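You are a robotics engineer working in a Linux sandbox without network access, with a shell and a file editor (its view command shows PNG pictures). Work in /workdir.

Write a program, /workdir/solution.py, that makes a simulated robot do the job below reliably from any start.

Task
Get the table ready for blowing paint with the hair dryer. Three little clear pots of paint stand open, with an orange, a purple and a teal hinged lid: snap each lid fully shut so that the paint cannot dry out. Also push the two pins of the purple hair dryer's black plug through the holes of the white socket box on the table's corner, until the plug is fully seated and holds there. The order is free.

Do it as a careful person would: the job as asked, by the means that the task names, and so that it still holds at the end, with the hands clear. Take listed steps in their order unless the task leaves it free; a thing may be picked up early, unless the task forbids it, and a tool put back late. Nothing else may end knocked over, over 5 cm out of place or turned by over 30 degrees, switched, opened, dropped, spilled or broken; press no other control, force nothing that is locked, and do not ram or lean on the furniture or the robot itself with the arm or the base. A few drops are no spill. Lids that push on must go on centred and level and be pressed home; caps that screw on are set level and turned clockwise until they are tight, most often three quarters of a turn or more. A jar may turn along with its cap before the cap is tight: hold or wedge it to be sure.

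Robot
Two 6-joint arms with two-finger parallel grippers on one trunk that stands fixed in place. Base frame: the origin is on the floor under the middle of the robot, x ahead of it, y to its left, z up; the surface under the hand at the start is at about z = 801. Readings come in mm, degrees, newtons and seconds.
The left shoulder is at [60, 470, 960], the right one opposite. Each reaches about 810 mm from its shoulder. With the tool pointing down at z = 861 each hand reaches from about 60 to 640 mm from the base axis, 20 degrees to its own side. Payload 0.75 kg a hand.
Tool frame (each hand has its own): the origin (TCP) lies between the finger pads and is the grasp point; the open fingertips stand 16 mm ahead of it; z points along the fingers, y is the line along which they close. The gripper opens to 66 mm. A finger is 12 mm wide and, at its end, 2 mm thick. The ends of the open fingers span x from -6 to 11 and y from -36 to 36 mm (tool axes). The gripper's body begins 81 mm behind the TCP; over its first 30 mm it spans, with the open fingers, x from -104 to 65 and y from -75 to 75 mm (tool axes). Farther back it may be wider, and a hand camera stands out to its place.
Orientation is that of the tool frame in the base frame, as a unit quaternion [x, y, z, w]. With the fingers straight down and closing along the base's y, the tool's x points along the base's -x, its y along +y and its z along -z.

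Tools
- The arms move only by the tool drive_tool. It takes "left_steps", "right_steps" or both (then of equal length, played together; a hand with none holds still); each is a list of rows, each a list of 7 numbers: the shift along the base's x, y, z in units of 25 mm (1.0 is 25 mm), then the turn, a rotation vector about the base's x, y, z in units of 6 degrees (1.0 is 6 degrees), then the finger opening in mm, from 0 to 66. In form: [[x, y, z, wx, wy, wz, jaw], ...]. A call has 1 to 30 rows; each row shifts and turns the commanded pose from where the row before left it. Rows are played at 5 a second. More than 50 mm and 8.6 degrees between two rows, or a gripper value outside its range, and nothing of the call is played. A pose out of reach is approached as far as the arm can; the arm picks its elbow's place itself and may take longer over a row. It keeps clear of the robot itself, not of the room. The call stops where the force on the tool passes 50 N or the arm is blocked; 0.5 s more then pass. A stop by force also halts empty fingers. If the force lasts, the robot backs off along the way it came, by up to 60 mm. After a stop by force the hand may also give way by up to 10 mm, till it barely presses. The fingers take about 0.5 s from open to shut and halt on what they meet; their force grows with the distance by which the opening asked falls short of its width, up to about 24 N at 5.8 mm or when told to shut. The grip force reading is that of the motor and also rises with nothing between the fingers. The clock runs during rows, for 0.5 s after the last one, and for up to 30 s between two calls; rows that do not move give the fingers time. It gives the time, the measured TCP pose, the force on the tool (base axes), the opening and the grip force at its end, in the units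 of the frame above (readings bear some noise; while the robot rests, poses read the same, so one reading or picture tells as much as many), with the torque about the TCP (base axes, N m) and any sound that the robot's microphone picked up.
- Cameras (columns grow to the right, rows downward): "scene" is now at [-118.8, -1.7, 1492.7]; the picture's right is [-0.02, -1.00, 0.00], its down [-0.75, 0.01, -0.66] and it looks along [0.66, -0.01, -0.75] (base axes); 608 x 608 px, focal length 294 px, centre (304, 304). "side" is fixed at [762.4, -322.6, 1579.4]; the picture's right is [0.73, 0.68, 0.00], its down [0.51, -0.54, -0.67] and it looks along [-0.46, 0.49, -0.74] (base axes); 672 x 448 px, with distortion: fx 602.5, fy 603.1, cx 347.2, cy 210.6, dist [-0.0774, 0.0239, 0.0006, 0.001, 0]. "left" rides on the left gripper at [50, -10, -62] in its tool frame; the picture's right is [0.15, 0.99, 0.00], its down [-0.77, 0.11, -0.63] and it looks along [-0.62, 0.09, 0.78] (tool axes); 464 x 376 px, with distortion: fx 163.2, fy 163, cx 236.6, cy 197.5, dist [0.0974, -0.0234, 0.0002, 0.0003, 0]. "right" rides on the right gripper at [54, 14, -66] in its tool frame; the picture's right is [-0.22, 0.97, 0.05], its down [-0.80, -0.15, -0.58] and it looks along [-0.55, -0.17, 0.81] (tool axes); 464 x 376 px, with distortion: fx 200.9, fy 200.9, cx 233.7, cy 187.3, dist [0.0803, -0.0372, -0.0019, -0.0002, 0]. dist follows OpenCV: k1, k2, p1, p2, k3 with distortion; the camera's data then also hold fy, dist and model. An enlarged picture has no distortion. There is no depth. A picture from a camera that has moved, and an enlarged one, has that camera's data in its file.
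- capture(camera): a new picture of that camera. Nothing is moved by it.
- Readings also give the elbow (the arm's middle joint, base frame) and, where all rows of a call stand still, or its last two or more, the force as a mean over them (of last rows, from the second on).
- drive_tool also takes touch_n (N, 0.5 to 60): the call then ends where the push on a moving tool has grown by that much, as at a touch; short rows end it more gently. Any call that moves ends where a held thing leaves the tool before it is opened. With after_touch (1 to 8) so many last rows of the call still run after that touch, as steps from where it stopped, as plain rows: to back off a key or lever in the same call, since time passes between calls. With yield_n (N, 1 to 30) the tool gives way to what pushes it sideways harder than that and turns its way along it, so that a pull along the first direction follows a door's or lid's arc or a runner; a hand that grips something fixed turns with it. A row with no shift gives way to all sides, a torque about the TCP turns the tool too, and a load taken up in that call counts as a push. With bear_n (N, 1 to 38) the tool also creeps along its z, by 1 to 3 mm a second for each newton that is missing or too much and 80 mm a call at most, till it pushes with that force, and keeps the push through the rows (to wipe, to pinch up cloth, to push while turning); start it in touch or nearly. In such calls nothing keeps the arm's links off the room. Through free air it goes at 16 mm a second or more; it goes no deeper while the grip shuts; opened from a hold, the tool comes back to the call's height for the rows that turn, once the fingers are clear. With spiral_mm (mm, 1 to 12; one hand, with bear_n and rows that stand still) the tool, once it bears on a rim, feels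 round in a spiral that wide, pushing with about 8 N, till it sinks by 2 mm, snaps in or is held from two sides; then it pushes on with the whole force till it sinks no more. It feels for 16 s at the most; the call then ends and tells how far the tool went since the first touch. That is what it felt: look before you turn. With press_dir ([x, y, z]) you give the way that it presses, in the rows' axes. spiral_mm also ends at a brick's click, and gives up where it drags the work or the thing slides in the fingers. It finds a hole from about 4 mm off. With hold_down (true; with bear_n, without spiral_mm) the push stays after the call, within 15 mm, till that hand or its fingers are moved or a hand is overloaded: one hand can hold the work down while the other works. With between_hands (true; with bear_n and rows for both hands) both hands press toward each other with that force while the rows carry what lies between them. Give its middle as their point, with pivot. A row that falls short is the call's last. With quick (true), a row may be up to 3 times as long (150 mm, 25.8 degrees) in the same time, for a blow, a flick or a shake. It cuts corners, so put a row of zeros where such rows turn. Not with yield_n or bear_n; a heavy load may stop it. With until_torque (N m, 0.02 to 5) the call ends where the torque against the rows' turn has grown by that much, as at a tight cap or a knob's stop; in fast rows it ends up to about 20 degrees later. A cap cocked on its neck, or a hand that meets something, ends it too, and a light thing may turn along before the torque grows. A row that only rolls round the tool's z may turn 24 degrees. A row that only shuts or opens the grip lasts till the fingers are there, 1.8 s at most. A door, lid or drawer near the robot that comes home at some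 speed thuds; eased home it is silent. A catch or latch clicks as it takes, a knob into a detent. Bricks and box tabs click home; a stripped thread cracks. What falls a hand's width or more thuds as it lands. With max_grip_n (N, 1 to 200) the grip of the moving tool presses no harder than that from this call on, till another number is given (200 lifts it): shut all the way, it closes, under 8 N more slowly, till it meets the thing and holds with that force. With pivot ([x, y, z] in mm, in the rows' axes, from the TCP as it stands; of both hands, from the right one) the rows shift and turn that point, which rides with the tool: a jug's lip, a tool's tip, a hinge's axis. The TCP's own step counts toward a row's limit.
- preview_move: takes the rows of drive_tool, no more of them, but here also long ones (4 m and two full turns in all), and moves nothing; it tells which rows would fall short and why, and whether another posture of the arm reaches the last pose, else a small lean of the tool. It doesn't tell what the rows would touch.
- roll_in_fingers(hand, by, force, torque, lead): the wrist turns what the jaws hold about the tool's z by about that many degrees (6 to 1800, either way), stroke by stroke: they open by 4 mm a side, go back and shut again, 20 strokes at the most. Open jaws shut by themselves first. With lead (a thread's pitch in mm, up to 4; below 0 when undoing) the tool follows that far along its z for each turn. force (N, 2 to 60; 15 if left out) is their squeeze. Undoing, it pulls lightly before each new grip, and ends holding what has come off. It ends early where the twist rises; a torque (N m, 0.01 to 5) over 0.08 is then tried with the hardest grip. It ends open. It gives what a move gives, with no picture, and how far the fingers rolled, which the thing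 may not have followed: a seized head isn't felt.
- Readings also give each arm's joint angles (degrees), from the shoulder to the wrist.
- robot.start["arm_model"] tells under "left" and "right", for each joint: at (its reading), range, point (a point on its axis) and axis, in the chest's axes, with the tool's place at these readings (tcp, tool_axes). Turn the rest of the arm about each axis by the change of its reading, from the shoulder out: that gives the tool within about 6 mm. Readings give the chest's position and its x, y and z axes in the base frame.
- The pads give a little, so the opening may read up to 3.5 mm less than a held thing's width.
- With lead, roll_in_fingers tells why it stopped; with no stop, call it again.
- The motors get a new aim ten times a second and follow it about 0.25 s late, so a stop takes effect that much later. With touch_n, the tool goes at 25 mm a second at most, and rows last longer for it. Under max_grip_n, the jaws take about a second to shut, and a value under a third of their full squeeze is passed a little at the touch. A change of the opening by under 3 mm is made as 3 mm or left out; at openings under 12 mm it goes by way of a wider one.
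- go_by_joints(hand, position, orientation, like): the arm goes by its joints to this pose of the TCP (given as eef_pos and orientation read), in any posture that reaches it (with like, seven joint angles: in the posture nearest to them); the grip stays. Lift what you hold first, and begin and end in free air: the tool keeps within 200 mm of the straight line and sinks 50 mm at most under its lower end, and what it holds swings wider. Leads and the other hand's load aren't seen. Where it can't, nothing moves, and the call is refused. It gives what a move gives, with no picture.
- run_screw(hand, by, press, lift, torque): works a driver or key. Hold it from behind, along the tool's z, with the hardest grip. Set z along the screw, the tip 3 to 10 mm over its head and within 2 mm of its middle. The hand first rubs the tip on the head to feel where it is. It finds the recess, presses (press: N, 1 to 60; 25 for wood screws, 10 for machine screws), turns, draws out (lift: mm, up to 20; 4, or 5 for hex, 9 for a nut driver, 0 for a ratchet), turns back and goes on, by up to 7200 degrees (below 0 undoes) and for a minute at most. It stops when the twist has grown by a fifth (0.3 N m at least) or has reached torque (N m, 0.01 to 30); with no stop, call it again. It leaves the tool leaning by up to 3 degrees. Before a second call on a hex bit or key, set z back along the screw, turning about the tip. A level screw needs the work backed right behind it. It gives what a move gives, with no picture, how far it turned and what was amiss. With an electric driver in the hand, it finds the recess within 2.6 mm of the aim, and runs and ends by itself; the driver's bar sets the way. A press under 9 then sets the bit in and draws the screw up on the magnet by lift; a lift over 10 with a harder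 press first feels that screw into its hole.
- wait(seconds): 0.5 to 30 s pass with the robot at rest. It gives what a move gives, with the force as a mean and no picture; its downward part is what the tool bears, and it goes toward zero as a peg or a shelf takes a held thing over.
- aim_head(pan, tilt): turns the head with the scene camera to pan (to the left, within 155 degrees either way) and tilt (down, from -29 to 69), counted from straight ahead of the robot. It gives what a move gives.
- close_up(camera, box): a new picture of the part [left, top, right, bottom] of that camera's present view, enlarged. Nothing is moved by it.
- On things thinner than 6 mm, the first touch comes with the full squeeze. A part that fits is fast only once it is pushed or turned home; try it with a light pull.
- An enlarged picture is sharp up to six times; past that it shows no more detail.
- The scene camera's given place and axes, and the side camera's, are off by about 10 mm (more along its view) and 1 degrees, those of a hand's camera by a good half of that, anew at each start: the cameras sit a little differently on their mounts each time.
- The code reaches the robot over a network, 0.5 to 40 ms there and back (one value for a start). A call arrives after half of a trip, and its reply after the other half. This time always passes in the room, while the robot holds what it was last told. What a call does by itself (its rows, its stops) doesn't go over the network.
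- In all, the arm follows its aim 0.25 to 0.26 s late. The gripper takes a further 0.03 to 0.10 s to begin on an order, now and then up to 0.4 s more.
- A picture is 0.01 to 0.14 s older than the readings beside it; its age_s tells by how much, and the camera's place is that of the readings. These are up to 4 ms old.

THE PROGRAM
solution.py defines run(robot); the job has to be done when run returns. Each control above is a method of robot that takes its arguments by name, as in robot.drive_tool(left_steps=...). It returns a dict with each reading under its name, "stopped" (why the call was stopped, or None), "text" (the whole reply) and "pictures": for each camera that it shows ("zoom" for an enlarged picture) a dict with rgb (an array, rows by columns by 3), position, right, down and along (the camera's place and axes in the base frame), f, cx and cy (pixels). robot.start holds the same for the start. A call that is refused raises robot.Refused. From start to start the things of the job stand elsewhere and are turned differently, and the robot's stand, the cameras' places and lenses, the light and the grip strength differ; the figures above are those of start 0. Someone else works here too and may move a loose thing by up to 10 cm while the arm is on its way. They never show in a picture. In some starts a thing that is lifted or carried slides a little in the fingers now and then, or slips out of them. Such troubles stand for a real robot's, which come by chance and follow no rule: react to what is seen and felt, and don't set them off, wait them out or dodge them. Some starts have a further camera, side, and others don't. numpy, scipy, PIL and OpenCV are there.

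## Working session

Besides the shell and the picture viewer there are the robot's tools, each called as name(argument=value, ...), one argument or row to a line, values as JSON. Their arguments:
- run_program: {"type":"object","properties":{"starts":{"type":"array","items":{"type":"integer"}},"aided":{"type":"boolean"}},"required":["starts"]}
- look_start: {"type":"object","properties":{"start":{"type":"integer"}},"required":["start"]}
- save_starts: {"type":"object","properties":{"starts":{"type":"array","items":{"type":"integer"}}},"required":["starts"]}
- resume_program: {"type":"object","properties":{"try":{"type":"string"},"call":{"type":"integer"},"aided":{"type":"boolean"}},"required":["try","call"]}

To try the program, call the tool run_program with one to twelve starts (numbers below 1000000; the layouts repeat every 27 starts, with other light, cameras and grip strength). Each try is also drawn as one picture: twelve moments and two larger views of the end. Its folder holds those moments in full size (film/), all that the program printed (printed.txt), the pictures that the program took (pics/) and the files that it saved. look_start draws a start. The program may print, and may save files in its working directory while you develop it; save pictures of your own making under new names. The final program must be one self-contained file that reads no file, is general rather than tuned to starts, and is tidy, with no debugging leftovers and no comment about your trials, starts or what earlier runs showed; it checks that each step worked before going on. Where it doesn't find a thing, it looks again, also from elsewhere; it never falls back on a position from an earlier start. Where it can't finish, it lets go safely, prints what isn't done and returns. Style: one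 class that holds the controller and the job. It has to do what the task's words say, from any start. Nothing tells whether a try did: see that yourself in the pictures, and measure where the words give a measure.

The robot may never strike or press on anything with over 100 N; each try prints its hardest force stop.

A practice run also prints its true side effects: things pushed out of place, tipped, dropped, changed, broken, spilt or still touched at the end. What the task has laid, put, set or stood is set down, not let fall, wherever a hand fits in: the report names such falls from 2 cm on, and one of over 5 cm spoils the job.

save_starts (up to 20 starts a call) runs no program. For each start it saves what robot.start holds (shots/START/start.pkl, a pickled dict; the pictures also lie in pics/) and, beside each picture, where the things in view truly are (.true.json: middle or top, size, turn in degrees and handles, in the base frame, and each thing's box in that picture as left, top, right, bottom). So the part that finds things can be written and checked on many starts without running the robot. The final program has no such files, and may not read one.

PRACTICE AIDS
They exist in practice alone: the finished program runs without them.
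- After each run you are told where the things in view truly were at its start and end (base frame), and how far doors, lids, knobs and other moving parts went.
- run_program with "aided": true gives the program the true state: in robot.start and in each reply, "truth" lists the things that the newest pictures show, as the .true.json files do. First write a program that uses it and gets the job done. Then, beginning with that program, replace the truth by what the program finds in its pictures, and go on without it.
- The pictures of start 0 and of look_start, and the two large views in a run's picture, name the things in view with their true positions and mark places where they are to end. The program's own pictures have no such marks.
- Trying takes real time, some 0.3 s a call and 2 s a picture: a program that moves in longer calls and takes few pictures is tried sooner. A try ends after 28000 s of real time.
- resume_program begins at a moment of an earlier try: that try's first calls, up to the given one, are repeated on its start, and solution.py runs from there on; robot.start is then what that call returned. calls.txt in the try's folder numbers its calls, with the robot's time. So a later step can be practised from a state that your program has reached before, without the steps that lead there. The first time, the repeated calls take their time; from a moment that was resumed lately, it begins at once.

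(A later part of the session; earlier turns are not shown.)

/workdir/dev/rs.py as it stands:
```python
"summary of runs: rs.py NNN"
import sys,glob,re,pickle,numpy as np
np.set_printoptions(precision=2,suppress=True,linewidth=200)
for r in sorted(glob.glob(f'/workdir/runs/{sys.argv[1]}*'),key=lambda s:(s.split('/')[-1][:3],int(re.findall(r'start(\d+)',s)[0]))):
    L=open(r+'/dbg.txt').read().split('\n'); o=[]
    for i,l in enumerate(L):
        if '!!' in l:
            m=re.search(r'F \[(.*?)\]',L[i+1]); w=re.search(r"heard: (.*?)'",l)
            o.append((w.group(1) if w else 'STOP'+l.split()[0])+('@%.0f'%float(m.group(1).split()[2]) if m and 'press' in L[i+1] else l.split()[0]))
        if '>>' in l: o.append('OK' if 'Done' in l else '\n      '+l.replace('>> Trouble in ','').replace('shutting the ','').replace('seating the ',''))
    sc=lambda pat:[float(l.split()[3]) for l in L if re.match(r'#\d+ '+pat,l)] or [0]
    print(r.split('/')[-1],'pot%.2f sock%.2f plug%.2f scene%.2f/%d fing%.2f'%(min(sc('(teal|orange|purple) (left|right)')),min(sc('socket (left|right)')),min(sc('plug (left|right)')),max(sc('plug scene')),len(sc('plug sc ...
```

run_program(
  starts=[1003,5004,20005,300006,999007,123456,654321,777001,424243,88888],
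  aided=true,
)

```text
start 1003: the program ran to its end; ended at 233 s after 149 calls; force stops 1, the hardest at 50 N; side effects: none; picture: runs/021_start1003/film.png
truly, at the start (base frame, mm): orange pot lid middle [415.0, 149.0, 864.0], turned to 93.9 degrees (shut 0.0, open 130.0); purple pot lid middle [479.0, 191.0, 863.0], turned to 103.5 degrees (shut 0.0, open 130.0); teal pot lid middle [323.0, 307.0, 864.0], turned to 100.0 degrees (shut 0.0, open 130.0); hair dryer plug middle [539.0, -211.0, 816.0], turned -76.0 degrees; table socket middle [385.0, -192.0, 829.0], turned 97.0 degrees; timer dial middle [360.0, 76.0, 843.0], turned to 0.0 degrees (shut 0.0, open 355.0); pouring medium pump middle [541.0, 413.0, 994.0], slid to -0.0 (shut 0.0, open 18.0); bottle cap middle [293.0, 489.0, 943.0], turned 97.0 degrees; kitchen timer middle [360.0, 76.0, 812.0], turned 141.0 degrees; orange-lidded pot middle [436.0, 127.0, 815.0], turned 43.0 degrees; teal-lidded pot middle [346.0, 284.0, 815.0], turned 44.0 degrees; hair dryer middle [613.0, 67.0, 818.0], turned 105.0 degrees; red paint bottle middle [293.0, 489.0, 871.0], turned 97.0 degrees; bottle cap middle [295.0, 579.0, 943.0], turned 105.0 degrees; pouring medium bottle middle [553.0, 429.0, 882.0], turned -36.0 degrees; purple-lidded pot middle [494.0, 222.0, 815.0], turned 154.0 degrees
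truly, at the end (base frame, mm): orange pot lid middle [438.0, 128.0, 837.0], turned to -0.0 degrees (shut 0.0, open 130.0); purple pot lid middle [495.0, 224.0, 837.0], turned to -0.0 degrees (shut 0.0, open 130.0); teal pot lid middle [347.0, 283.0, 837.0], turned to -0.0 degrees (shut 0.0, open 130.0); hair dryer plug middle [385.0, -192.0, 842.0], turned 97.0 degrees; table socket middle [385.0, -192.0, 829.0], turned 97.0 degrees; pouring medium pump middle [541.0, 413.0, 994.0], slid to -0.0 (shut 0.0, open 18.0); bottle cap middle [293.0, 489.0, 943.0], turned 97.0 degrees; bottle cap middle [295.0, 579.0, 943.0], turned 105.0 degrees; bottle cap middle [377.0, 655.0, 943.0], turned 127.0 degrees; red paint bottle middle [293.0, 489.0, 871.0], turned 97.0 degrees; yellow paint bottle middle [295.0, 579.0, 871.0], turned 105.0 degrees; blue paint bottle middle [377.0, 655.0, 871.0], turned 127.0 degrees; pouring medium bottle middle [553.0, 429.0, 882.0], turned -36.0 degrees; bottle cap middle [314.0, 769.0, 943.0], turned 96.0 degrees; green paint bottle middle [314.0, 769.0, 871.0], turned 96.0 degrees; teal-lidded pot middle [345.0, 284.0, 815.0], turned 44.0 degrees
truly, parts that move: orange pot lid turns from 0 (shut) to 130 (open) degrees: 93.9 at the start, -0 to 93.9 on the way, -0 at the end; purple pot lid turns from 0 (shut) to 130 (open) degrees: 103.5 at the start, -0 to 103.5 on the way, -0 at the end; teal pot lid turns from 0 (shut) to 130 (open) degrees: 100 at the start, -0 to 100 on the way, -0 at the end; timer dial turns from 0 (shut) to 355 (open) degrees: 0 at the start, 0 to 0 on the way, 0 at the end; pouring medium pump slides from 0 (shut) to 18 (open) mm: -0 at the start, -0 to -0 on the way, -0 at the end; hair dryer switch slides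 from 0 (shut) to 16 (open) mm: -0 at the start, -0 to -0 on the way, -0 at the end

start 5004: the program ran to its end; ended at 216 s after 148 calls; force stops 1, the hardest at 53 N; side effects: none; picture: runs/021_start5004/film.png
truly, at the start (base frame, mm): orange pot lid middle [494.0, 55.0, 878.0], turned to 91.0 degrees (shut 0.0, open 130.0); purple pot lid middle [597.0, 134.0, 878.0], turned to 100.0 degrees (shut 0.0, open 130.0); teal pot lid middle [374.0, 169.0, 877.0], turned to 106.1 degrees (shut 0.0, open 130.0); hair dryer plug middle [405.0, -161.0, 830.0], turned 33.0 degrees; table socket middle [349.0, -297.0, 843.0], turned 87.0 degrees; bottle cap middle [424.0, 354.0, 957.0], turned 62.0 degrees; timer dial middle [390.0, 47.0, 856.0], turned to 0.0 degrees (shut 0.0, open 355.0); bottle cap middle [375.0, 419.0, 957.0], turned 153.0 degrees; teal-lidded pot middle [402.0, 146.0, 829.0], turned 50.0 degrees; kitchen timer middle [390.0, 47.0, 826.0], turned 135.0 degrees; red paint bottle middle [424.0, 354.0, 885.0], turned 62.0 degrees; yellow paint bottle middle [375.0, 419.0, 885.0], turned 153.0 degrees; orange-lidded pot middle [517.0, 72.0, 829.0], turned 128.0 degrees; hair dryer middle [618.0, -82.0, 832.0], turned 95.0 degrees; hair dryer switch middle [640.0, -134.0, 857.0], slid to -0.0 (shut 0.0, open 16.0); bottle cap middle [486.0, 544.0, 957.0], turned 93.0 degrees
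truly, at the end (base frame, mm): orange pot lid middle [517.0, 74.0, 851.0], turned to -0.0 degrees (shut 0.0, open 130.0); purple pot lid middle [629.0, 125.0, 851.0], turned to -0.0 degrees (shut 0.0, open 130.0); teal pot lid middle [401.0, 147.0, 851.0], turned to -0.0 degrees (shut 0.0, open 130.0); hair dryer plug middle [349.0, -297.0, 856.0], turned 87.0 degrees; table socket middle [349.0, -297.0, 843.0], turned 87.0 degrees; bottle cap middle [380.0, 582.0, 957.0], turned 32.0 degrees; bottle cap middle [486.0, 544.0, 957.0], turned 93.0 degrees; bottle cap middle [375.0, 419.0, 957.0], turned 153.0 degrees; bottle cap middle [424.0, 354.0, 957.0], turned 62.0 degrees; bottle cap middle [448.0, 714.0, 957.0], turned 130.0 degrees; green paint bottle middle [380.0, 582.0, 885.0], turned 32.0 degrees; blue paint bottle middle [486.0, 544.0, 885.0], turned 93.0 degrees; yellow paint bottle middle [375.0, 419.0, 885.0], turned 153.0 degrees; red paint bottle middle [424.0, 354.0, 885.0], turned 62.0 degrees; black paint bottle middle [448.0, 714.0, 885.0], turned 130.0 degrees; bottle cap middle [467.0, 836.0, 957.0], turned 100.0 degrees
truly, parts that move: orange pot lid turns from 0 (shut) to 130 (open) degrees: 91 at the start, -0 to 91 on the way, -0 at the end; purple pot lid turns from 0 (shut) to 130 (open) degrees: 100 at the start, -0 to 100 on the way, -0 at the end; teal pot lid turns from 0 (shut) to 130 (open) degrees: 106.1 at the start, -0 to 106.1 on the way, -0 at the end; timer dial turns from 0 (shut) to 355 (open) degrees: 0 at the start, 0 to 0 on the way, 0 at the end; hair dryer switch slides from 0 (shut) to 16 (open) mm: -0 at the start, -0 to -0 on the way, -0 at the end

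start 20005: the program ran to its end; ended at 217 s after 149 calls; force stops 0; side effects: none; picture: runs/021_start20005/film.png
truly, at the start (base frame, mm): orange pot lid middle [488.0, 152.0, 873.0], turned to 105.4 degrees (shut 0.0, open 130.0); purple pot lid middle [569.0, 242.0, 872.0], turned to 110.1 degrees (shut 0.0, open 130.0); teal pot lid middle [427.0, 238.0, 872.0], turned to 109.8 degrees (shut 0.0, open 130.0); hair dryer plug middle [531.0, -250.0, 826.0], turned 173.0 degrees; table socket middle [371.0, -205.0, 839.0], turned 87.0 degrees; timer dial middle [390.0, 122.0, 853.0], turned to 0.0 degrees (shut 0.0, open 355.0); bottle cap middle [450.0, 462.0, 953.0], turned 139.0 degrees; kitchen timer middle [390.0, 122.0, 822.0], turned 81.0 degrees; hair dryer middle [640.0, 10.0, 828.0], turned 95.0 degrees; red paint bottle middle [450.0, 462.0, 881.0], turned 139.0 degrees; bottle cap middle [438.0, 545.0, 953.0], turned 132.0 degrees; teal-lidded pot middle [459.0, 218.0, 825.0], turned 58.0 degrees; orange-lidded pot middle [521.0, 166.0, 825.0], turned 113.0 degrees; hair dryer switch middle [662.0, -43.0, 853.0], slid to -0.0 (shut 0.0, open 16.0); yellow paint bottle middle [438.0, 545.0, 881.0], turned 132.0 degrees; hair dryer cord middle [626.0, -168.0, 809.0]
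truly, at the end (base frame, mm): orange pot lid middle [521.0, 167.0, 847.0], turned to -0.0 degrees (shut 0.0, open 130.0); purple pot lid middle [608.0, 248.0, 847.0], turned to -0.0 degrees (shut 0.0, open 130.0); teal pot lid middle [461.0, 217.0, 847.0], turned to -0.0 degrees (shut 0.0, open 130.0); hair dryer plug middle [371.0, -205.0, 852.0], turned 87.0 degrees; table socket middle [371.0, -205.0, 839.0], turned 87.0 degrees; bottle cap middle [438.0, 545.0, 953.0], turned 132.0 degrees; bottle cap middle [450.0, 462.0, 953.0], turned 139.0 degrees; bottle cap middle [439.0, 632.0, 953.0], turned 114.0 degrees; yellow paint bottle middle [438.0, 545.0, 881.0], turned 132.0 degrees; red paint bottle middle [450.0, 462.0, 881.0], turned 139.0 degrees; blue paint bottle middle [439.0, 632.0, 881.0], turned 114.0 degrees; bottle cap middle [414.0, 775.0, 953.0], turned 63.0 degrees; green paint bottle middle [414.0, 775.0, 881.0], turned 63.0 degrees; black paint bottle middle [499.0, 795.0, 881.0], turned 116.0 degrees; pouring medium pump middle [763.0, 325.0, 1004.0], slid to -0.0 (shut 0.0, open 18.0); teal-lidded pot middle [459.0, 218.0, 825.0], turned 58.0 degrees
truly, parts that move: orange pot lid turns from 0 (shut) to 130 (open) degrees: 105.4 at the start, -0 to 105.4 on the way, -0 at the end; purple pot lid turns from 0 (shut) to 130 (open) degrees: 110.1 at the start, 0 to 110.1 on the way, -0 at the end; teal pot lid turns from 0 (shut) to 130 (open) degrees: 109.8 at the start, -0 to 109.8 on the way, -0 at the end; timer dial turns from 0 (shut) to 355 (open) degrees: 0 at the start, 0 to 0 on the way, 0 at the end; hair dryer switch slides from 0 (shut) to 16 (open) mm: -0 at the start, -0 to -0 on the way, -0 at the end; pouring medium pump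 slides from 0 (shut) to 18 (open) mm: -0 at the start, -0 to -0 on the way, -0 at the end

start 300006: the program ran to its end; ended at 216 s after 149 calls; force stops 1, the hardest at 53 N; side effects: none; picture: runs/021_start300006/film.png
truly, at the start (base frame, mm): orange pot lid middle [494.0, 55.0, 878.0], turned to 91.0 degrees (shut 0.0, open 130.0); purple pot lid middle [597.0, 134.0, 878.0], turned to 100.0 degrees (shut 0.0, open 130.0); teal pot lid middle [374.0, 169.0, 877.0], turned to 106.1 degrees (shut 0.0, open 130.0); hair dryer plug middle [404.0, -164.0, 830.0], turned 37.0 degrees; table socket middle [349.0, -297.0, 843.0], turned 87.0 degrees; timer dial middle [390.0, 47.0, 856.0], turned to 0.0 degrees (shut 0.0, open 355.0); teal-lidded pot middle [402.0, 146.0, 829.0], turned 50.0 degrees; kitchen timer middle [390.0, 47.0, 826.0], turned 135.0 degrees; bottle cap middle [424.0, 354.0, 957.0], turned 62.0 degrees; bottle cap middle [375.0, 419.0, 957.0], turned 153.0 degrees; red paint bottle middle [424.0, 354.0, 885.0], turned 62.0 degrees; orange-lidded pot middle [517.0, 72.0, 829.0], turned 128.0 degrees; yellow paint bottle middle [375.0, 419.0, 885.0], turned 153.0 degrees; hair dryer middle [618.0, -82.0, 832.0], turned 95.0 degrees; purple-lidded pot middle [628.0, 126.0, 829.0], turned 75.0 degrees
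truly, at the end (base frame, mm): orange pot lid middle [517.0, 75.0, 851.0], turned to -0.0 degrees (shut 0.0, open 130.0); purple pot lid middle [629.0, 125.0, 851.0], turned to -0.0 degrees (shut 0.0, open 130.0); teal pot lid middle [403.0, 146.0, 851.0], turned to -0.0 degrees (shut 0.0, open 130.0); hair dryer plug middle [349.0, -297.0, 856.0], turned 87.0 degrees; table socket middle [349.0, -297.0, 843.0], turned 87.0 degrees; bottle cap middle [380.0, 582.0, 957.0], turned 32.0 degrees; bottle cap middle [486.0, 544.0, 957.0], turned 93.0 degrees; bottle cap middle [375.0, 419.0, 957.0], turned 153.0 degrees; bottle cap middle [424.0, 354.0, 957.0], turned 62.0 degrees; green paint bottle middle [380.0, 582.0, 885.0], turned 32.0 degrees; blue paint bottle middle [486.0, 544.0, 885.0], turned 93.0 degrees; yellow paint bottle middle [375.0, 419.0, 885.0], turned 153.0 degrees; red paint bottle middle [424.0, 354.0, 885.0], turned 62.0 degrees; black paint bottle middle [448.0, 714.0, 885.0], turned 130.0 degrees; hair dryer cord middle [562.0, -270.0, 817.0]; white paint bottle middle [467.0, 836.0, 885.0], turned 100.0 degrees
truly, parts that move: orange pot lid turns from 0 (shut) to 130 (open) degrees: 91 at the start, -0 to 91 on the way, -0 at the end; purple pot lid turns from 0 (shut) to 130 (open) degrees: 100 at the start, -0 to 100 on the way, -0 at the end; teal pot lid turns from 0 (shut) to 130 (open) degrees: 106.1 at the start, -0 to 106.1 on the way, -0 at the end; timer dial turns from 0 (shut) to 355 (open) degrees: 0 at the start, 0 to 0 on the way, 0 at the end; hair dryer switch slides from 0 (shut) to 16 (open) mm: -0 at the start, -0 to -0 on the way, -0 at the end

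start 999007: the program ran to its end; ended at 229 s after 155 calls; force stops 2, the hardest at 52 N; side effects: none; picture: runs/021_start999007/film.png
truly, at the start (base frame, mm): orange pot lid middle [477.0, 133.0, 877.0], turned to 100.0 degrees (shut 0.0, open 130.0); purple pot lid middle [578.0, 163.0, 876.0], turned to 108.6 degrees (shut 0.0, open 130.0); teal pot lid middle [450.0, 192.0, 877.0], turned to 100.0 degrees (shut 0.0, open 130.0); hair dryer plug middle [453.0, -184.0, 829.0], turned -121.0 degrees; table socket middle [350.0, -244.0, 842.0], turned 89.0 degrees; bottle cap middle [421.0, 399.0, 956.0], turned 139.0 degrees; timer dial middle [357.0, 24.0, 856.0], turned to 0.0 degrees (shut 0.0, open 355.0); kitchen timer middle [357.0, 24.0, 825.0], turned 58.0 degrees; red paint bottle middle [421.0, 399.0, 884.0], turned 139.0 degrees; teal-lidded pot middle [479.0, 208.0, 828.0], turned 120.0 degrees; bottle cap middle [355.0, 552.0, 956.0], turned 129.0 degrees; orange-lidded pot middle [500.0, 110.0, 828.0], turned 46.0 degrees; hair dryer middle [609.0, -17.0, 831.0], turned 97.0 degrees; yellow paint bottle middle [355.0, 552.0, 884.0], turned 129.0 degrees; hair dryer cord middle [544.0, -178.0, 813.0]; bottle cap middle [427.0, 599.0, 956.0], turned 97.0 degrees
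truly, at the end (base frame, mm): orange pot lid middle [496.0, 112.0, 850.0], turned to -0.0 degrees (shut 0.0, open 130.0); purple pot lid middle [611.0, 177.0, 850.0], turned to -0.0 degrees (shut 0.0, open 130.0); teal pot lid middle [481.0, 208.0, 850.0], turned to -0.0 degrees (shut 0.0, open 130.0); hair dryer plug middle [350.0, -244.0, 855.0], turned 89.0 degrees; table socket middle [350.0, -244.0, 842.0], turned 89.0 degrees; bottle cap middle [355.0, 552.0, 956.0], turned 129.0 degrees; bottle cap middle [421.0, 399.0, 956.0], turned 139.0 degrees; bottle cap middle [427.0, 599.0, 956.0], turned 97.0 degrees; bottle cap middle [349.0, 640.0, 956.0], turned 67.0 degrees; yellow paint bottle middle [355.0, 552.0, 884.0], turned 129.0 degrees; red paint bottle middle [421.0, 399.0, 884.0], turned 139.0 degrees; blue paint bottle middle [427.0, 599.0, 884.0], turned 97.0 degrees; green paint bottle middle [349.0, 640.0, 884.0], turned 67.0 degrees; bottle cap middle [428.0, 773.0, 956.0], turned 97.0 degrees; black paint bottle middle [428.0, 773.0, 884.0], turned 97.0 degrees; teal-lidded pot middle [479.0, 208.0, 828.0], turned 120.0 degrees
truly, parts that move: orange pot lid turns from 0 (shut) to 130 (open) degrees: 100 at the start, -0 to 100 on the way, -0 at the end; purple pot lid turns from 0 (shut) to 130 (open) degrees: 108.6 at the start, -0 to 108.6 on the way, -0 at the end; teal pot lid turns from 0 (shut) to 130 (open) degrees: 100 at the start, -0 to 100 on the way, -0 at the end; timer dial turns from 0 (shut) to 355 (open) degrees: 0 at the start, 0 to 0 on the way, 0 at the end; hair dryer switch slides from 0 (shut) to 16 (open) mm: -0 at the start, -0 to -0 on the way, -0 at the end

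start 123456: the program ran to its end; ended at 219 s after 158 calls; force stops 0; side effects: none; picture: runs/021_start123456/film.png
truly, at the start (base frame, mm): orange pot lid middle [467.0, 133.0, 872.0], turned to 109.0 degrees (shut 0.0, open 130.0); purple pot lid middle [513.0, 214.0, 873.0], turned to 90.6 degrees (shut 0.0, open 130.0); teal pot lid middle [367.0, 253.0, 873.0], turned to 100.0 degrees (shut 0.0, open 130.0); hair dryer plug middle [486.0, -231.0, 825.0], turned 146.0 degrees; table socket middle [361.0, -222.0, 838.0], turned 88.0 degrees; bottle cap middle [444.0, 438.0, 952.0], turned 77.0 degrees; pouring medium pump middle [572.0, 392.0, 1003.0], slid to -0.0 (shut 0.0, open 18.0); timer dial middle [396.0, 74.0, 852.0], turned to 0.0 degrees (shut 0.0, open 355.0); bottle cap middle [396.0, 510.0, 952.0], turned 128.0 degrees; kitchen timer middle [396.0, 74.0, 821.0], turned 88.0 degrees; teal-lidded pot middle [384.0, 225.0, 824.0], turned 32.0 degrees; red paint bottle middle [444.0, 438.0, 880.0], turned 77.0 degrees; yellow paint bottle middle [396.0, 510.0, 880.0], turned 128.0 degrees; pouring medium bottle middle [592.0, 394.0, 891.0], turned -84.0 degrees; hair dryer middle [626.0, -2.0, 827.0], turned 96.0 degrees; purple-lidded pot middle [541.0, 207.0, 824.0], turned 77.0 degrees
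truly, at the end (base frame, mm): orange pot lid middle [504.0, 125.0, 846.0], turned to -0.0 degrees (shut 0.0, open 130.0); purple pot lid middle [542.0, 206.0, 846.0], turned to -0.0 degrees (shut 0.0, open 130.0); teal pot lid middle [385.0, 224.0, 846.0], turned to -0.0 degrees (shut 0.0, open 130.0); hair dryer plug middle [361.0, -222.0, 851.0], turned 88.0 degrees; table socket middle [361.0, -222.0, 838.0], turned 88.0 degrees; bottle cap middle [396.0, 510.0, 952.0], turned 128.0 degrees; bottle cap middle [444.0, 438.0, 952.0], turned 77.0 degrees; pouring medium pump middle [572.0, 392.0, 1003.0], slid to -0.0 (shut 0.0, open 18.0); bottle cap middle [461.0, 647.0, 952.0], turned 97.0 degrees; yellow paint bottle middle [396.0, 510.0, 880.0], turned 128.0 degrees; bottle cap middle [392.0, 701.0, 952.0], turned 68.0 degrees; red paint bottle middle [444.0, 438.0, 880.0], turned 77.0 degrees; blue paint bottle middle [461.0, 647.0, 880.0], turned 97.0 degrees; bottle cap middle [464.0, 774.0, 952.0], turned 92.0 degrees; pouring medium bottle middle [592.0, 394.0, 891.0], turned -84.0 degrees; green paint bottle middle [392.0, 701.0, 880.0], turned 68.0 degrees
truly, parts that move: orange pot lid turns from 0 (shut) to 130 (open) degrees: 109 at the start, -0 to 109 on the way, -0 at the end; purple pot lid turns from 0 (shut) to 130 (open) degrees: 90.6 at the start, -0 to 90.6 on the way, -0 at the end; teal pot lid turns from 0 (shut) to 130 (open) degrees: 100 at the start, -0 to 100 on the way, -0 at the end; pouring medium pump slides from 0 (shut) to 18 (open) mm: -0 at the start, -0 to -0 on the way, -0 at the end; timer dial turns from 0 (shut) to 355 (open) degrees: 0 at the start, 0 to 0 on the way, 0 at the end; hair dryer switch slides from 0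 (shut) to 16 (open) mm: -0 at the start, -0 to -0 on the way, -0 at the end

start 654321: the program ran to its end; ended at 241 s after 163 calls; force stops 0; side effects: none; picture: runs/021_start654321/film.png
truly, at the start (base frame, mm): orange pot lid middle [412.0, 159.0, 868.0], turned to 103.9 degrees (shut 0.0, open 130.0); purple pot lid middle [553.0, 302.0, 868.0], turned to 96.1 degrees (shut 0.0, open 130.0); teal pot lid middle [421.0, 247.0, 868.0], turned to 100.0 degrees (shut 0.0, open 130.0); hair dryer plug middle [564.0, -90.0, 820.0], turned -84.0 degrees; table socket middle [394.0, -156.0, 833.0], turned 96.0 degrees; timer dial middle [400.0, 105.0, 847.0], turned to 0.0 degrees (shut 0.0, open 355.0); bottle cap middle [308.0, 499.0, 947.0], turned 144.0 degrees; kitchen timer middle [400.0, 105.0, 816.0], turned 120.0 degrees; teal-lidded pot middle [450.0, 263.0, 819.0], turned 118.0 degrees; red paint bottle middle [308.0, 499.0, 875.0], turned 144.0 degrees; orange-lidded pot middle [433.0, 187.0, 819.0], turned 143.0 degrees; purple-lidded pot middle [570.0, 329.0, 819.0], turned 148.0 degrees; hair dryer middle [623.0, 102.0, 823.0], turned 104.0 degrees; bottle cap middle [309.0, 634.0, 947.0], turned 111.0 degrees; yellow paint bottle middle [309.0, 634.0, 875.0], turned 111.0 degrees; hair dryer cord middle [619.0, -61.0, 804.0]
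truly, at the end (base frame, mm): orange pot lid middle [435.0, 191.0, 841.0], turned to -0.0 degrees (shut 0.0, open 130.0); purple pot lid middle [570.0, 330.0, 841.0], turned to -0.0 degrees (shut 0.0, open 130.0); teal pot lid middle [451.0, 263.0, 841.0], turned to -0.0 degrees (shut 0.0, open 130.0); hair dryer plug middle [394.0, -156.0, 847.0], turned 96.0 degrees; table socket middle [394.0, -156.0, 833.0], turned 96.0 degrees; bottle cap middle [308.0, 499.0, 947.0], turned 144.0 degrees; bottle cap middle [309.0, 634.0, 947.0], turned 111.0 degrees; bottle cap middle [390.0, 724.0, 947.0], turned 105.0 degrees; red paint bottle middle [308.0, 499.0, 875.0], turned 144.0 degrees; bottle cap middle [297.0, 731.0, 947.0], turned 108.0 degrees; yellow paint bottle middle [309.0, 634.0, 875.0], turned 111.0 degrees; blue paint bottle middle [390.0, 724.0, 875.0], turned 105.0 degrees; green paint bottle middle [297.0, 731.0, 875.0], turned 108.0 degrees; purple-lidded pot middle [569.0, 329.0, 819.0], turned 148.0 degrees; bottle cap middle [277.0, 827.0, 947.0], turned 137.0 degrees; teal-lidded pot middle [450.0, 263.0, 819.0], turned 118.0 degrees
truly, parts that move: orange pot lid turns from 0 (shut) to 130 (open) degrees: 103.9 at the start, -0 to 103.9 on the way, -0 at the end; purple pot lid turns from 0 (shut) to 130 (open) degrees: 96.1 at the start, -0 to 96.1 on the way, -0 at the end; teal pot lid turns from 0 (shut) to 130 (open) degrees: 100 at the start, -0 to 100 on the way, -0 at the end; timer dial turns from 0 (shut) to 355 (open) degrees: 0 at the start, 0 to 0 on the way, 0 at the end; hair dryer switch slides from 0 (shut) to 16 (open) mm: -0 at the start, -0 to -0 on the way, -0 at the end

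start 777001: the program ran to its end; ended at 350 s after 251 calls; force stops 4, the hardest at 50 N; side effects: pot was pushed out of place; picture: runs/021_start777001/film.png
truly, at the start (base frame, mm): orange pot lid middle [450.0, 103.0, 860.0], turned to 108.5 degrees (shut 0.0, open 130.0); purple pot lid middle [524.0, 191.0, 860.0], turned to 107.1 degrees (shut 0.0, open 130.0); teal pot lid middle [407.0, 207.0, 861.0], turned to 100.0 degrees (shut 0.0, open 130.0); hair dryer plug middle [493.0, -172.0, 813.0], turned -100.0 degrees; table socket middle [348.0, -260.0, 826.0], turned 88.0 degrees; bottle cap middle [386.0, 373.0, 940.0], turned 102.0 degrees; timer dial middle [380.0, 95.0, 839.0], turned to 0.0 degrees (shut 0.0, open 355.0); red paint bottle middle [386.0, 373.0, 868.0], turned 102.0 degrees; bottle cap middle [389.0, 477.0, 940.0], turned 101.0 degrees; kitchen timer middle [380.0, 95.0, 809.0], turned 98.0 degrees; teal-lidded pot middle [432.0, 229.0, 812.0], turned 131.0 degrees; yellow paint bottle middle [389.0, 477.0, 868.0], turned 101.0 degrees; orange-lidded pot middle [487.0, 99.0, 812.0], turned 85.0 degrees; hair dryer middle [612.0, -38.0, 815.0], turned 96.0 degrees; bottle cap middle [405.0, 564.0, 940.0], turned 139.0 degrees; purple-lidded pot middle [560.0, 195.0, 812.0], turned 96.0 degrees
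truly, at the end (base frame, mm): orange pot lid middle [490.0, 95.0, 834.0], turned to -0.0 degrees (shut 0.0, open 130.0); purple pot lid middle [420.0, 141.0, 834.0], turned to -0.0 degrees (shut 0.0, open 130.0); teal pot lid middle [435.0, 228.0, 834.0], turned to -0.0 degrees (shut 0.0, open 130.0); hair dryer plug middle [348.0, -260.0, 839.0], turned 88.0 degrees; table socket middle [348.0, -260.0, 826.0], turned 88.0 degrees; bottle cap middle [389.0, 477.0, 940.0], turned 101.0 degrees; bottle cap middle [405.0, 564.0, 940.0], turned 139.0 degrees; bottle cap middle [386.0, 373.0, 940.0], turned 102.0 degrees; bottle cap middle [359.0, 702.0, 940.0], turned 51.0 degrees; yellow paint bottle middle [389.0, 477.0, 868.0], turned 101.0 degrees; blue paint bottle middle [405.0, 564.0, 868.0], turned 139.0 degrees; bottle cap middle [444.0, 727.0, 940.0], turned 49.0 degrees; red paint bottle middle [386.0, 373.0, 868.0], turned 102.0 degrees; green paint bottle middle [359.0, 702.0, 868.0], turned 51.0 degrees; black paint bottle middle [444.0, 727.0, 868.0], turned 49.0 degrees; teal-lidded pot middle [434.0, 227.0, 812.0], turned 131.0 degrees
truly, parts that move: orange pot lid turns from 0 (shut) to 130 (open) degrees: 108.5 at the start, -0 to 108.5 on the way, -0 at the end; purple pot lid turns from 0 (shut) to 130 (open) degrees: 107.1 at the start, -0 to 107.1 on the way, -0 at the end; teal pot lid turns from 0 (shut) to 130 (open) degrees: 100 at the start, -0 to 100 on the way, -0 at the end; timer dial turns from 0 (shut) to 355 (open) degrees: 0 at the start, 0 to 0 on the way, 0 at the end; hair dryer switch slides from 0 (shut) to 16 (open) mm: -0 at the start, -0 to -0 on the way, -0 at the end

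start 424243: the program ran to its end; ended at 437 s after 278 calls; force stops 0; side effects: none; picture: runs/021_start424243/film.png
truly, at the start (base frame, mm): orange pot lid middle [445.0, -22.0, 870.0], turned to 110.4 degrees (shut 0.0, open 130.0); purple pot lid middle [585.0, 217.0, 871.0], turned to 107.5 degrees (shut 0.0, open 130.0); teal pot lid middle [396.0, 221.0, 872.0], turned to 96.8 degrees (shut 0.0, open 130.0); hair dryer plug middle [620.0, -308.0, 819.0], turned -4.0 degrees; table socket middle [367.0, -265.0, 837.0], turned 92.0 degrees; timer dial middle [385.0, -6.0, 851.0], turned to 0.0 degrees (shut 0.0, open 355.0); kitchen timer middle [385.0, -6.0, 820.0], turned 71.0 degrees; orange-lidded pot middle [468.0, 8.0, 823.0], turned 141.0 degrees; bottle cap middle [393.0, 385.0, 951.0], turned 48.0 degrees; teal-lidded pot middle [428.0, 219.0, 823.0], turned 87.0 degrees; hair dryer middle [616.0, -27.0, 826.0], turned 100.0 degrees; red paint bottle middle [393.0, 385.0, 879.0], turned 48.0 degrees; bottle cap middle [378.0, 488.0, 951.0], turned 87.0 degrees; hair dryer switch middle [642.0, -77.0, 851.0], slid to -0.0 (shut 0.0, open 16.0); yellow paint bottle middle [378.0, 488.0, 879.0], turned 87.0 degrees; purple-lidded pot middle [617.0, 200.0, 823.0], turned 62.0 degrees
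truly, at the end (base frame, mm): orange pot lid middle [465.0, 4.0, 845.0], turned to -0.0 degrees (shut 0.0, open 130.0); purple pot lid middle [618.0, 199.0, 845.0], turned to -0.0 degrees (shut 0.0, open 130.0); teal pot lid middle [427.0, 220.0, 845.0], turned to -0.0 degrees (shut 0.0, open 130.0); hair dryer plug middle [620.0, -308.0, 819.0], turned -4.0 degrees; table socket middle [367.0, -265.0, 837.0], turned 92.0 degrees; bottle cap middle [378.0, 488.0, 951.0], turned 87.0 degrees; bottle cap middle [393.0, 385.0, 951.0], turned 48.0 degrees; bottle cap middle [342.0, 592.0, 951.0], turned 59.0 degrees; bottle cap middle [348.0, 675.0, 951.0], turned 49.0 degrees; yellow paint bottle middle [378.0, 488.0, 879.0], turned 87.0 degrees; red paint bottle middle [393.0, 385.0, 879.0], turned 48.0 degrees; blue paint bottle middle [342.0, 592.0, 879.0], turned 59.0 degrees; bottle cap middle [384.0, 763.0, 951.0], turned 103.0 degrees; green paint bottle middle [348.0, 675.0, 879.0], turned 49.0 degrees; black paint bottle middle [384.0, 763.0, 879.0], turned 103.0 degrees; teal-lidded pot middle [426.0, 220.0, 823.0], turned 87.0 degrees
truly, parts that move: orange pot lid turns from 0 (shut) to 130 (open) degrees: 110.4 at the start, -0 to 110.4 on the way, -0 at the end; purple pot lid turns from 0 (shut) to 130 (open) degrees: 107.5 at the start, 0 to 107.5 on the way, -0 at the end; teal pot lid turns from 0 (shut) to 130 (open) degrees: 96.8 at the start, -0 to 96.8 on the way, -0 at the end; timer dial turns from 0 (shut) to 355 (open) degrees: 0 at the start, 0 to 0 on the way, 0 at the end; hair dryer switch slides from 0 (shut) to 16 (open) mm: -0 at the start, -0 to -0 on the way, -0 at the end
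NOT DONE: seating the plug.

start 88888: the program ran to its end; ended at 238 s after 156 calls; force stops 0; side effects: none; picture: runs/021_start88888/film.png
truly, at the start (base frame, mm): orange pot lid middle [415.0, 149.0, 864.0], turned to 93.9 degrees (shut 0.0, open 130.0); purple pot lid middle [479.0, 192.0, 863.0], turned to 103.5 degrees (shut 0.0, open 130.0); teal pot lid middle [323.0, 307.0, 864.0], turned to 100.0 degrees (shut 0.0, open 130.0); hair dryer plug middle [539.0, -210.0, 816.0], turned -76.0 degrees; table socket middle [385.0, -192.0, 829.0], turned 97.0 degrees; pouring medium pump middle [541.0, 413.0, 994.0], slid to -0.0 (shut 0.0, open 18.0); bottle cap middle [293.0, 489.0, 943.0], turned 97.0 degrees; timer dial middle [360.0, 76.0, 843.0], turned to 0.0 degrees (shut 0.0, open 355.0); bottle cap middle [295.0, 579.0, 943.0], turned 105.0 degrees; kitchen timer middle [360.0, 76.0, 812.0], turned 141.0 degrees; red paint bottle middle [293.0, 489.0, 871.0], turned 97.0 degrees; pouring medium bottle middle [553.0, 429.0, 882.0], turned -36.0 degrees; bottle cap middle [377.0, 655.0, 943.0], turned 127.0 degrees; orange-lidded pot middle [436.0, 127.0, 815.0], turned 43.0 degrees; teal-lidded pot middle [346.0, 284.0, 815.0], turned 44.0 degrees; yellow paint bottle middle [295.0, 579.0, 871.0], turned 105.0 degrees
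truly, at the end (base frame, mm): orange pot lid middle [436.0, 125.0, 837.0], turned to -0.0 degrees (shut 0.0, open 130.0); purple pot lid middle [494.0, 224.0, 837.0], turned to -0.0 degrees (shut 0.0, open 130.0); teal pot lid middle [346.0, 283.0, 837.0], turned to -0.0 degrees (shut 0.0, open 130.0); hair dryer plug middle [385.0, -191.0, 842.0], turned 97.0 degrees; table socket middle [385.0, -192.0, 829.0], turned 97.0 degrees; bottle cap middle [293.0, 489.0, 943.0], turned 97.0 degrees; pouring medium pump middle [541.0, 413.0, 994.0], slid to -0.0 (shut 0.0, open 18.0); bottle cap middle [295.0, 579.0, 943.0], turned 105.0 degrees; bottle cap middle [377.0, 655.0, 943.0], turned 127.0 degrees; red paint bottle middle [293.0, 489.0, 871.0], turned 97.0 degrees; yellow paint bottle middle [295.0, 579.0, 871.0], turned 105.0 degrees; blue paint bottle middle [377.0, 655.0, 871.0], turned 127.0 degrees; pouring medium bottle middle [553.0, 429.0, 882.0], turned -36.0 degrees; bottle cap middle [314.0, 769.0, 943.0], turned 96.0 degrees; green paint bottle middle [314.0, 769.0, 871.0], turned 96.0 degrees; teal-lidded pot middle [345.0, 284.0, 815.0], turned 44.0 degrees
truly, parts that move: orange pot lid turns from 0 (shut) to 130 (open) degrees: 93.9 at the start, -0 to 93.9 on the way, -0 at the end; purple pot lid turns from 0 (shut) to 130 (open) degrees: 103.5 at the start, -0 to 103.5 on the way, -0 at the end; teal pot lid turns from 0 (shut) to 130 (open) degrees: 100 at the start, -0 to 100 on the way, -0 at the end; pouring medium pump slides from 0 (shut) to 18 (open) mm: -0 at the start, -0 to -0 on the way, -0 at the end; timer dial turns from 0 (shut) to 355 (open) degrees: 0 at the start, 0 to 0 on the way, 0 at the end; hair dryer switch slides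 from 0 (shut) to 16 (open) mm: -0 at the start, -0 to -0 on the way, -0 at the end
```

```bash
cd /workdir && python dev/rs.py 021 | cut -c1-260; grep -n -A70 'Done: shutting the orange' runs/021_start777001/dbg.txt | cut -c1-175
```

```text
021_start1003 pot0.67 sock0.53 plug0.69 scene0.60/1 fing0.63 ins [8.3, 14.6, 19.2, 19.9, 19.8] click@22 OK click#56 OK click@37 OK snap#126 OK
021_start5004 pot0.72 sock0.77 plug0.78 scene0.67/1 fing0.65 ins [6.8, 12.0, 17.9, 19.2, 19.4] click@9 OK click@13 OK click@12 OK snap#128 STOP#142#142 OK
021_start20005 pot0.76 sock0.64 plug0.73 scene0.50/5 fing0.60 ins [6.3, 12.2, 19.3, 19.7, 19.8] click@18 OK click@20 OK click@11 OK snap#126 OK
021_start88888 pot0.68 sock0.58 plug0.74 scene0.58/1 fing0.67 ins [9.4, 14.9, 18.8, 20.0, 19.9] click@30 OK click@40 OK click@26 OK snap#132 OK
021_start123456 pot0.69 sock0.61 plug0.73 scene0.74/1 fing0.69 ins [7.2, 14.3, 18.1, 19.4, 19.1] click@26 OK click@26 OK click@26 OK snap#134 OK
021_start300006 pot0.72 sock0.74 plug0.72 scene0.69/1 fing0.62 ins [7.7, 14.0, 16.0, 18.7, 18.8] click@14 OK click@13 OK click@20 OK snap#126 STOP#142#142 OK
021_start424243 pot0.70 sock0.73 plug0.38 scene0.42/26 fing0.66 ins [] click@25 OK click@34 OK click@11 OK 
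      #125 plug: the plug cannot be taken as it lies. 
      #143 plug: the plug cannot be taken as it lies. 
      #162 plug: the plug cannot be taken as it lies. 
      #207 plug: the right hand did not get to its aim. 
      #225 plug: the plug cannot be taken as it lies. 
      #244 plug: the plug cannot be taken as it lies. 
      #262 plug: the plug cannot be taken as it lies. 
      #278 >> NOT DONE: plug.
021_start654321 pot0.66 sock0.72 plug0.67 scene0.55/1 fing0.44 ins [8.4, 14.6, 18.1, 19.7, 19.9] click@14 OK click@16 OK click@20 OK snap#136 OK
021_start777001 pot0.09 sock0.69 plug0.65 scene0.50/1 fing0.67 ins [8.0, 15.2, 17.0, 19.9, 19.7] click#33 OK STOP#62#62 STOP#92#92 click#93 OK STOP#135#135 
      #155 purple lid: the pot is not seen where it was. click@44 OK snap#229 OK
021_start999007 pot0.73 sock0.67 plug0.71 scene0.75/1 fing0.61 ins [8.2, 12.4, 13.8, 16.6, 17.3] click#36 OK click@43 OK click#90 OK snap@23 OK
46:#95 >> Done: shutting the orange lid.
47-#98 purple left 0.81 [559.8 189.8 849.9] yaw 4.9 tilt 0.7 [107.7] ERR [ 0.2 -5.2 17.9] [ 0.3 -0.6 -1.4] 107.1 0.8s
48-#101 purple left 0.81 [559.3 188.  845.3] yaw 5.1 tilt 0.5 [107.6] ERR [-0.2 -7.  13.3] [ 0.3 -0.4 -1.2] 107.1 0.6s
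49-#109 purple left 0.82 [560.5 188.1 842.9] yaw 4.1 tilt 0.9 [14.9] ERR [-0.1 -6.9 10.9] [-0.3  0.8 -2.3] 13.3 0.7s
50-#114    press push 4 miss [-1.8  0.8 -4.5] F [ 4.3 -2.8  5.8] lean 3  
51-#115    press push 4 miss [-1.   0.8 -1.9] F [12.3 -7.2 11.2] lean 4  
52-#116    press push 4 miss [ 0.  -0.2  0.8] F [ 22.3 -12.4  13.7] lean 4  
53-#117    press push 13 miss [-0.5 -0.2  0.9] F [ 6.1 -3.3 18. ] lean 4  
54-#118    press push 22 miss [-0.5  0.3  0.8] F [ 3.7 -2.8 25.5] lean 4  
55-#119    press push 30 miss [-0.3  0.8  0.8] F [12.2 -7.3 35.7] lean 4  
56-#120    press push 40 miss [-0.9  1.2  0.7] F [-9.   5.5 42.6] lean 4  
57-#121    press push 1 miss [ 0.4 -1.4  1. ] F [15.5 -8.3 11.2] lean 4  
58-#125 purple left 0.83 [561.6 187.9 845.7] yaw 4.6 tilt 1.2 [4.6] ERR [ 1.1 -6.  13.7] [-0.4  1.1 -1.7] 3.9 0.6s
59-#130    press push 4 miss [-1.1  0.6 -5.5] F [-17.6  10.    4. ] lean 3  
60-#131    press push 4 miss [ 1.1 -0.1  0.3] F [ 23.8 -11.2  14.5] lean 4  
61-#132    press push 13 miss [ 0.4 -0.4  0.6] F [ 22.6 -12.5  22.9] lean 4  
62-#133    press push 22 miss [ 0.3 -0.   0.8] F [16.1 -9.2 30.2] lean 4  
63-#134    press push 30 miss [0.2 0.3 0.7] F [-10.3   6.7  32.3] lean 4  
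64-#135    !! drive_tool stopped in row 2 (left hand): the force on the tool passed its limit at 50 N (the readings are from after the stop); the commanded pose is now the mea
65-#138 purple left 0.83 [561.7 186.2 848.4] yaw 4.6 tilt 0.9 [4.7] ERR [ 2.2 -5.3 16.4] [-0.5  0.8 -2.9] 3.9 0.6s
66-#143    press push 4 miss [-1.2  0.8 -6.4] F [ 8.2 -4.   7.7] lean 3  
67-#144    press push 4 miss [ 0.7  0.1 -0.1] F [10.7 -6.5  8.2] lean 4  
68-#145    press push 13 miss [ -5.    3.8 -22.3] F [ 4.4 -2.   4.8] lean 2  
69-#146    press push 1 miss [-0.7  0.1 -3.6] F [ 7.1 -4.5  4.9] lean 1  
70-#150 purple left 0.16 [543.9 155.  833.6] yaw 11.7 tilt 1.5 [100.5] ERR [126.5  14.9   1.6] [ -0.6  -1.4 -48.2] 3.9 0.6s
71-#152 purple left 0.09 [567.1 191.  842.7] yaw 11.5 tilt 1.4 [104.] ERR [149.7  51.   10.7] [  1.3  -0.6 -48.3] 3.9 0.6s
72-#155 purple left 0.31 [540.7 159.9 859.1] yaw -9.0 tilt 5.5 [125.9] ERR [123.3  19.9  27.1] [ -5.5   2.1 -68.6] 3.9 1.4s
73-#155 >> Trouble in shutting the purple lid: the pot is not seen where it was.
74-#158 socket scene 0.09 [415.8  97.8 841.6] yaw 53.4 tilt 1.2 [] ERR [ 67.8 357.8   4.6] [ -0.9   0.8 -34.6] 0 0.7s
75-#159 socket scene 0.58 [ 370.6 -256.3  838.5] yaw 88.0 tilt 0.8 [] ERR [22.6  3.7  1.5] [-0.2 -0.7 -0. ] 0 1.2s
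76-#160 orange scene 0.82 [502.4  93.4 845.1] yaw -5.2 tilt 1.7 [-0.1] ERR [13.9 -2.  13.1] [-0.5  1.6  0.5] -0.0 1.1s
77-#161 teal scene 0.79 [447.  221.8 846. ] yaw 41.0 tilt 2.0 [-0.6] ERR [13.7 -4.5 14. ] [-0.4  1.9  0.5] -0.0 1.1s
78-#162 purple scene 0.72 [438.5 138.8 836.2] yaw 60.0 tilt 2.1 [4.7] ERR [21.  -1.3  4.2] [-0.2  2.1  0.1] 3.9 1.3s
79-#164 purple left 0.62 [422.  133.3 854.7] yaw 57.4 tilt 1.6 [0.8] ERR [ 4.6 -6.8 22.7] [ 1.2 -1.1 -2.5] 3.9 1.4s
80-#167 purple left 0.64 [419.5 133.7 849.9] yaw 57.6 tilt 1.8 [0.6] ERR [ 2.1 -6.4 17.9] [ 1.4 -1.1 -2.3] 3.9 1.1s
81-#173    press push 4 miss [-0.8  0.6 -3.4] F [-0.7  0.8  5.3] lean 1  
82-#174    press push 4 miss [-0.1  0.  -2.3] F [-1.  -0.1  5.8] lean 1  
83-#175    press push 4 miss [ 0.5 -0.4 -1.3] F [ 3.1 -2.3  7.3] lean 1  
84-#176    press push 4 miss [ 0.8 -0.7  0.8] F [ 3.6 -3.4 10.9] lean 0  
85-#177    press push 13 miss [ 1.6 -0.3 -0.3] F [ 6.8 -5.4 20.8] lean 0  
86-#178    press push 22 miss [ 1.8 -0.3  0.6] F [ 8.4 -6.2 30.4] lean 0  
87-#179    press push 30 miss [ 1.8 -0.6  0.9] F [ 2.4 -1.1 35.2] lean 0  
88-#180    !! drive_tool None ['heard: click']
89-#180    press push 40 miss [ 1.1 -0.7 -0.8] F [ 4.7 -4.5 44.1] lean 0  
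90-#181    press push 1 miss [ 1.3 -0.4  0.4] F [-9.2  6.8  5.6] lean 0  
91-#184 purple left 0.60 [422.4 132.2 844. ] yaw 58.2 tilt 0.5 [-1.8] ERR [ 4.1 -7.  12. ] [ 0.5 -0.1 -1.9] -0.0 1.1s
92-#184 >> Done: shutting the purple lid.
93-#188 socket right 0.79 [ 345.7 -249.4  839.3] yaw 89.0 tilt 1.4 [] ERR [-2.3 10.6  2.3] [1.1 0.8 1. ] 0 0.5s
94-#191 socket right 0.81 [ 349.7 -259.9  838. ] yaw 88.9 tilt 0.7 [] ERR [1.7 0.1 1. ] [ 0.7 -0.2  0.9] 0 0.6s
95-#193 socket scene 0.60 [ 370.1 -256.1  839.2] yaw 87.9 tilt 0.7 [] ERR [22.1  3.9  2.2] [-0.2 -0.6 -0.1] 0 1.2s
96-#194 plug scene 0.50 [ 513.6 -186.6  803.7] yaw -101.8 tilt 1.8 [] ERR [ 20.6 -14.6 -18.8] [-0.1  1.8 -1.8] 1 1.4s
97-#198 plug right 0.65 [ 496.2 -175.1  822.7] yaw -100.3 tilt 3.7 [] ERR [ 3.2 -3.1  0.2] [-0.6  3.6 -0.4] 1 1.2s
98-#201 plug right 0.77 [ 494.6 -177.2  830.5] yaw -100.1 tilt 1.1 [] ERR [ 1.6 -5.2  8. ] [ 0.1 -1.1 -0.1] 1 0.3s
99-#207 plug right 0.75 [ 492.6 -176.6  828.1] yaw -100.4 tilt 2.5 [] ERR [-0.4 -4.6  5.6] [ 0.8 -2.3 -0.4] 1 0.7s
100-#211 plug right 0.71 [ 492.6 -177.9  828.8] yaw -101.0 tilt 3.8 [] ERR [-0.4 -3.9  6.3] [ 0.6 -3.7 -0.1] 1 0.8s
101-#211    held [ 4.  -0.2  9.7] [-0.  -8.6  0.8] open 35.0
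102-#213 plug right 0.73 [ 496.4 -178.4  895.5] yaw -101.3 tilt 2.6 [] ERR [ 1.4 -5.4  8. ] [ 0.1 -2.6 -0.4] 1 0.7s
103-#213    held [6.8 0.3 7.9] [-0.4 -9.6  0.8] open 35.0
104-#217 plug right 0.80 [ 349.1 -263.4  888.8] yaw 98.1 tilt 1.8 [] ERR [-0.9 -3.4  6.3] [ 1.6 -0.8  0. ] 4 0.4s
105-#217    held [ 4.8  0.1 13.6] [ -1.1 -10.7  -8.9] open 37.5
106-#218 socket right 0.77 [ 347.9 -262.8  843. ] yaw 88.7 tilt 0.5 [] ERR [-0.1 -2.8  6. ] [-0.1  0.5  0.7] 0 0.4s
107-#222 plug right 0.83 [ 347.3 -263.5  883.8] yaw 89.0 tilt 0.4 [] ERR [-1.7 -3.5  7.3] [0.3 0.2 0. ] 2 0.4s
108-#222    held [ 4.7  0.1 13.6] [ -1.2 -10.7  -8.9] open 37.5
109-#223 socket right 0.88 [ 347.7 -262.8  844.9] yaw 88.8 tilt 0.8 [] ERR [-0.3 -2.8  7.9] [ 0.6 -0.4  0.8] 0 0.4s
110-#226    insert_plug push 0.0 miss [-1.4 -0.4  2. ] F [ 0.2 -1.6 14. ] lean 10 depth 8.0 
111-#227    insert_plug push 5 miss [-0.5 -0.8  3.8] F [-2.6 -1.8 18.7] lean 10 depth 15.2 
112-#228    insert_plug push 15 miss [-0.4 -0.8  1.9] F [ 4.4  2.3 29.5] lean 10 depth 17.0 
113-#229    !! drive_tool None ['heard: snap']
114-#229    insert_plug push 25 miss [ 0.2 -1.2 -0.9] F [ 4.1  3.5 35.6] lean 9 depth 19.9 
115-#230    insert_plug push 0.0 miss [-0.1  0.2  0.2] F [-3.5 -2.3  9.5] lean 9 depth 19.7 
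116-#234 socket right 0.70 [ 347.2 -263.2  844.9] yaw 87.5 tilt 0.3 [] ERR [-0.8 -3.2  7.9] [-0.2 -0.1 -0.5] 0 1.0s
```

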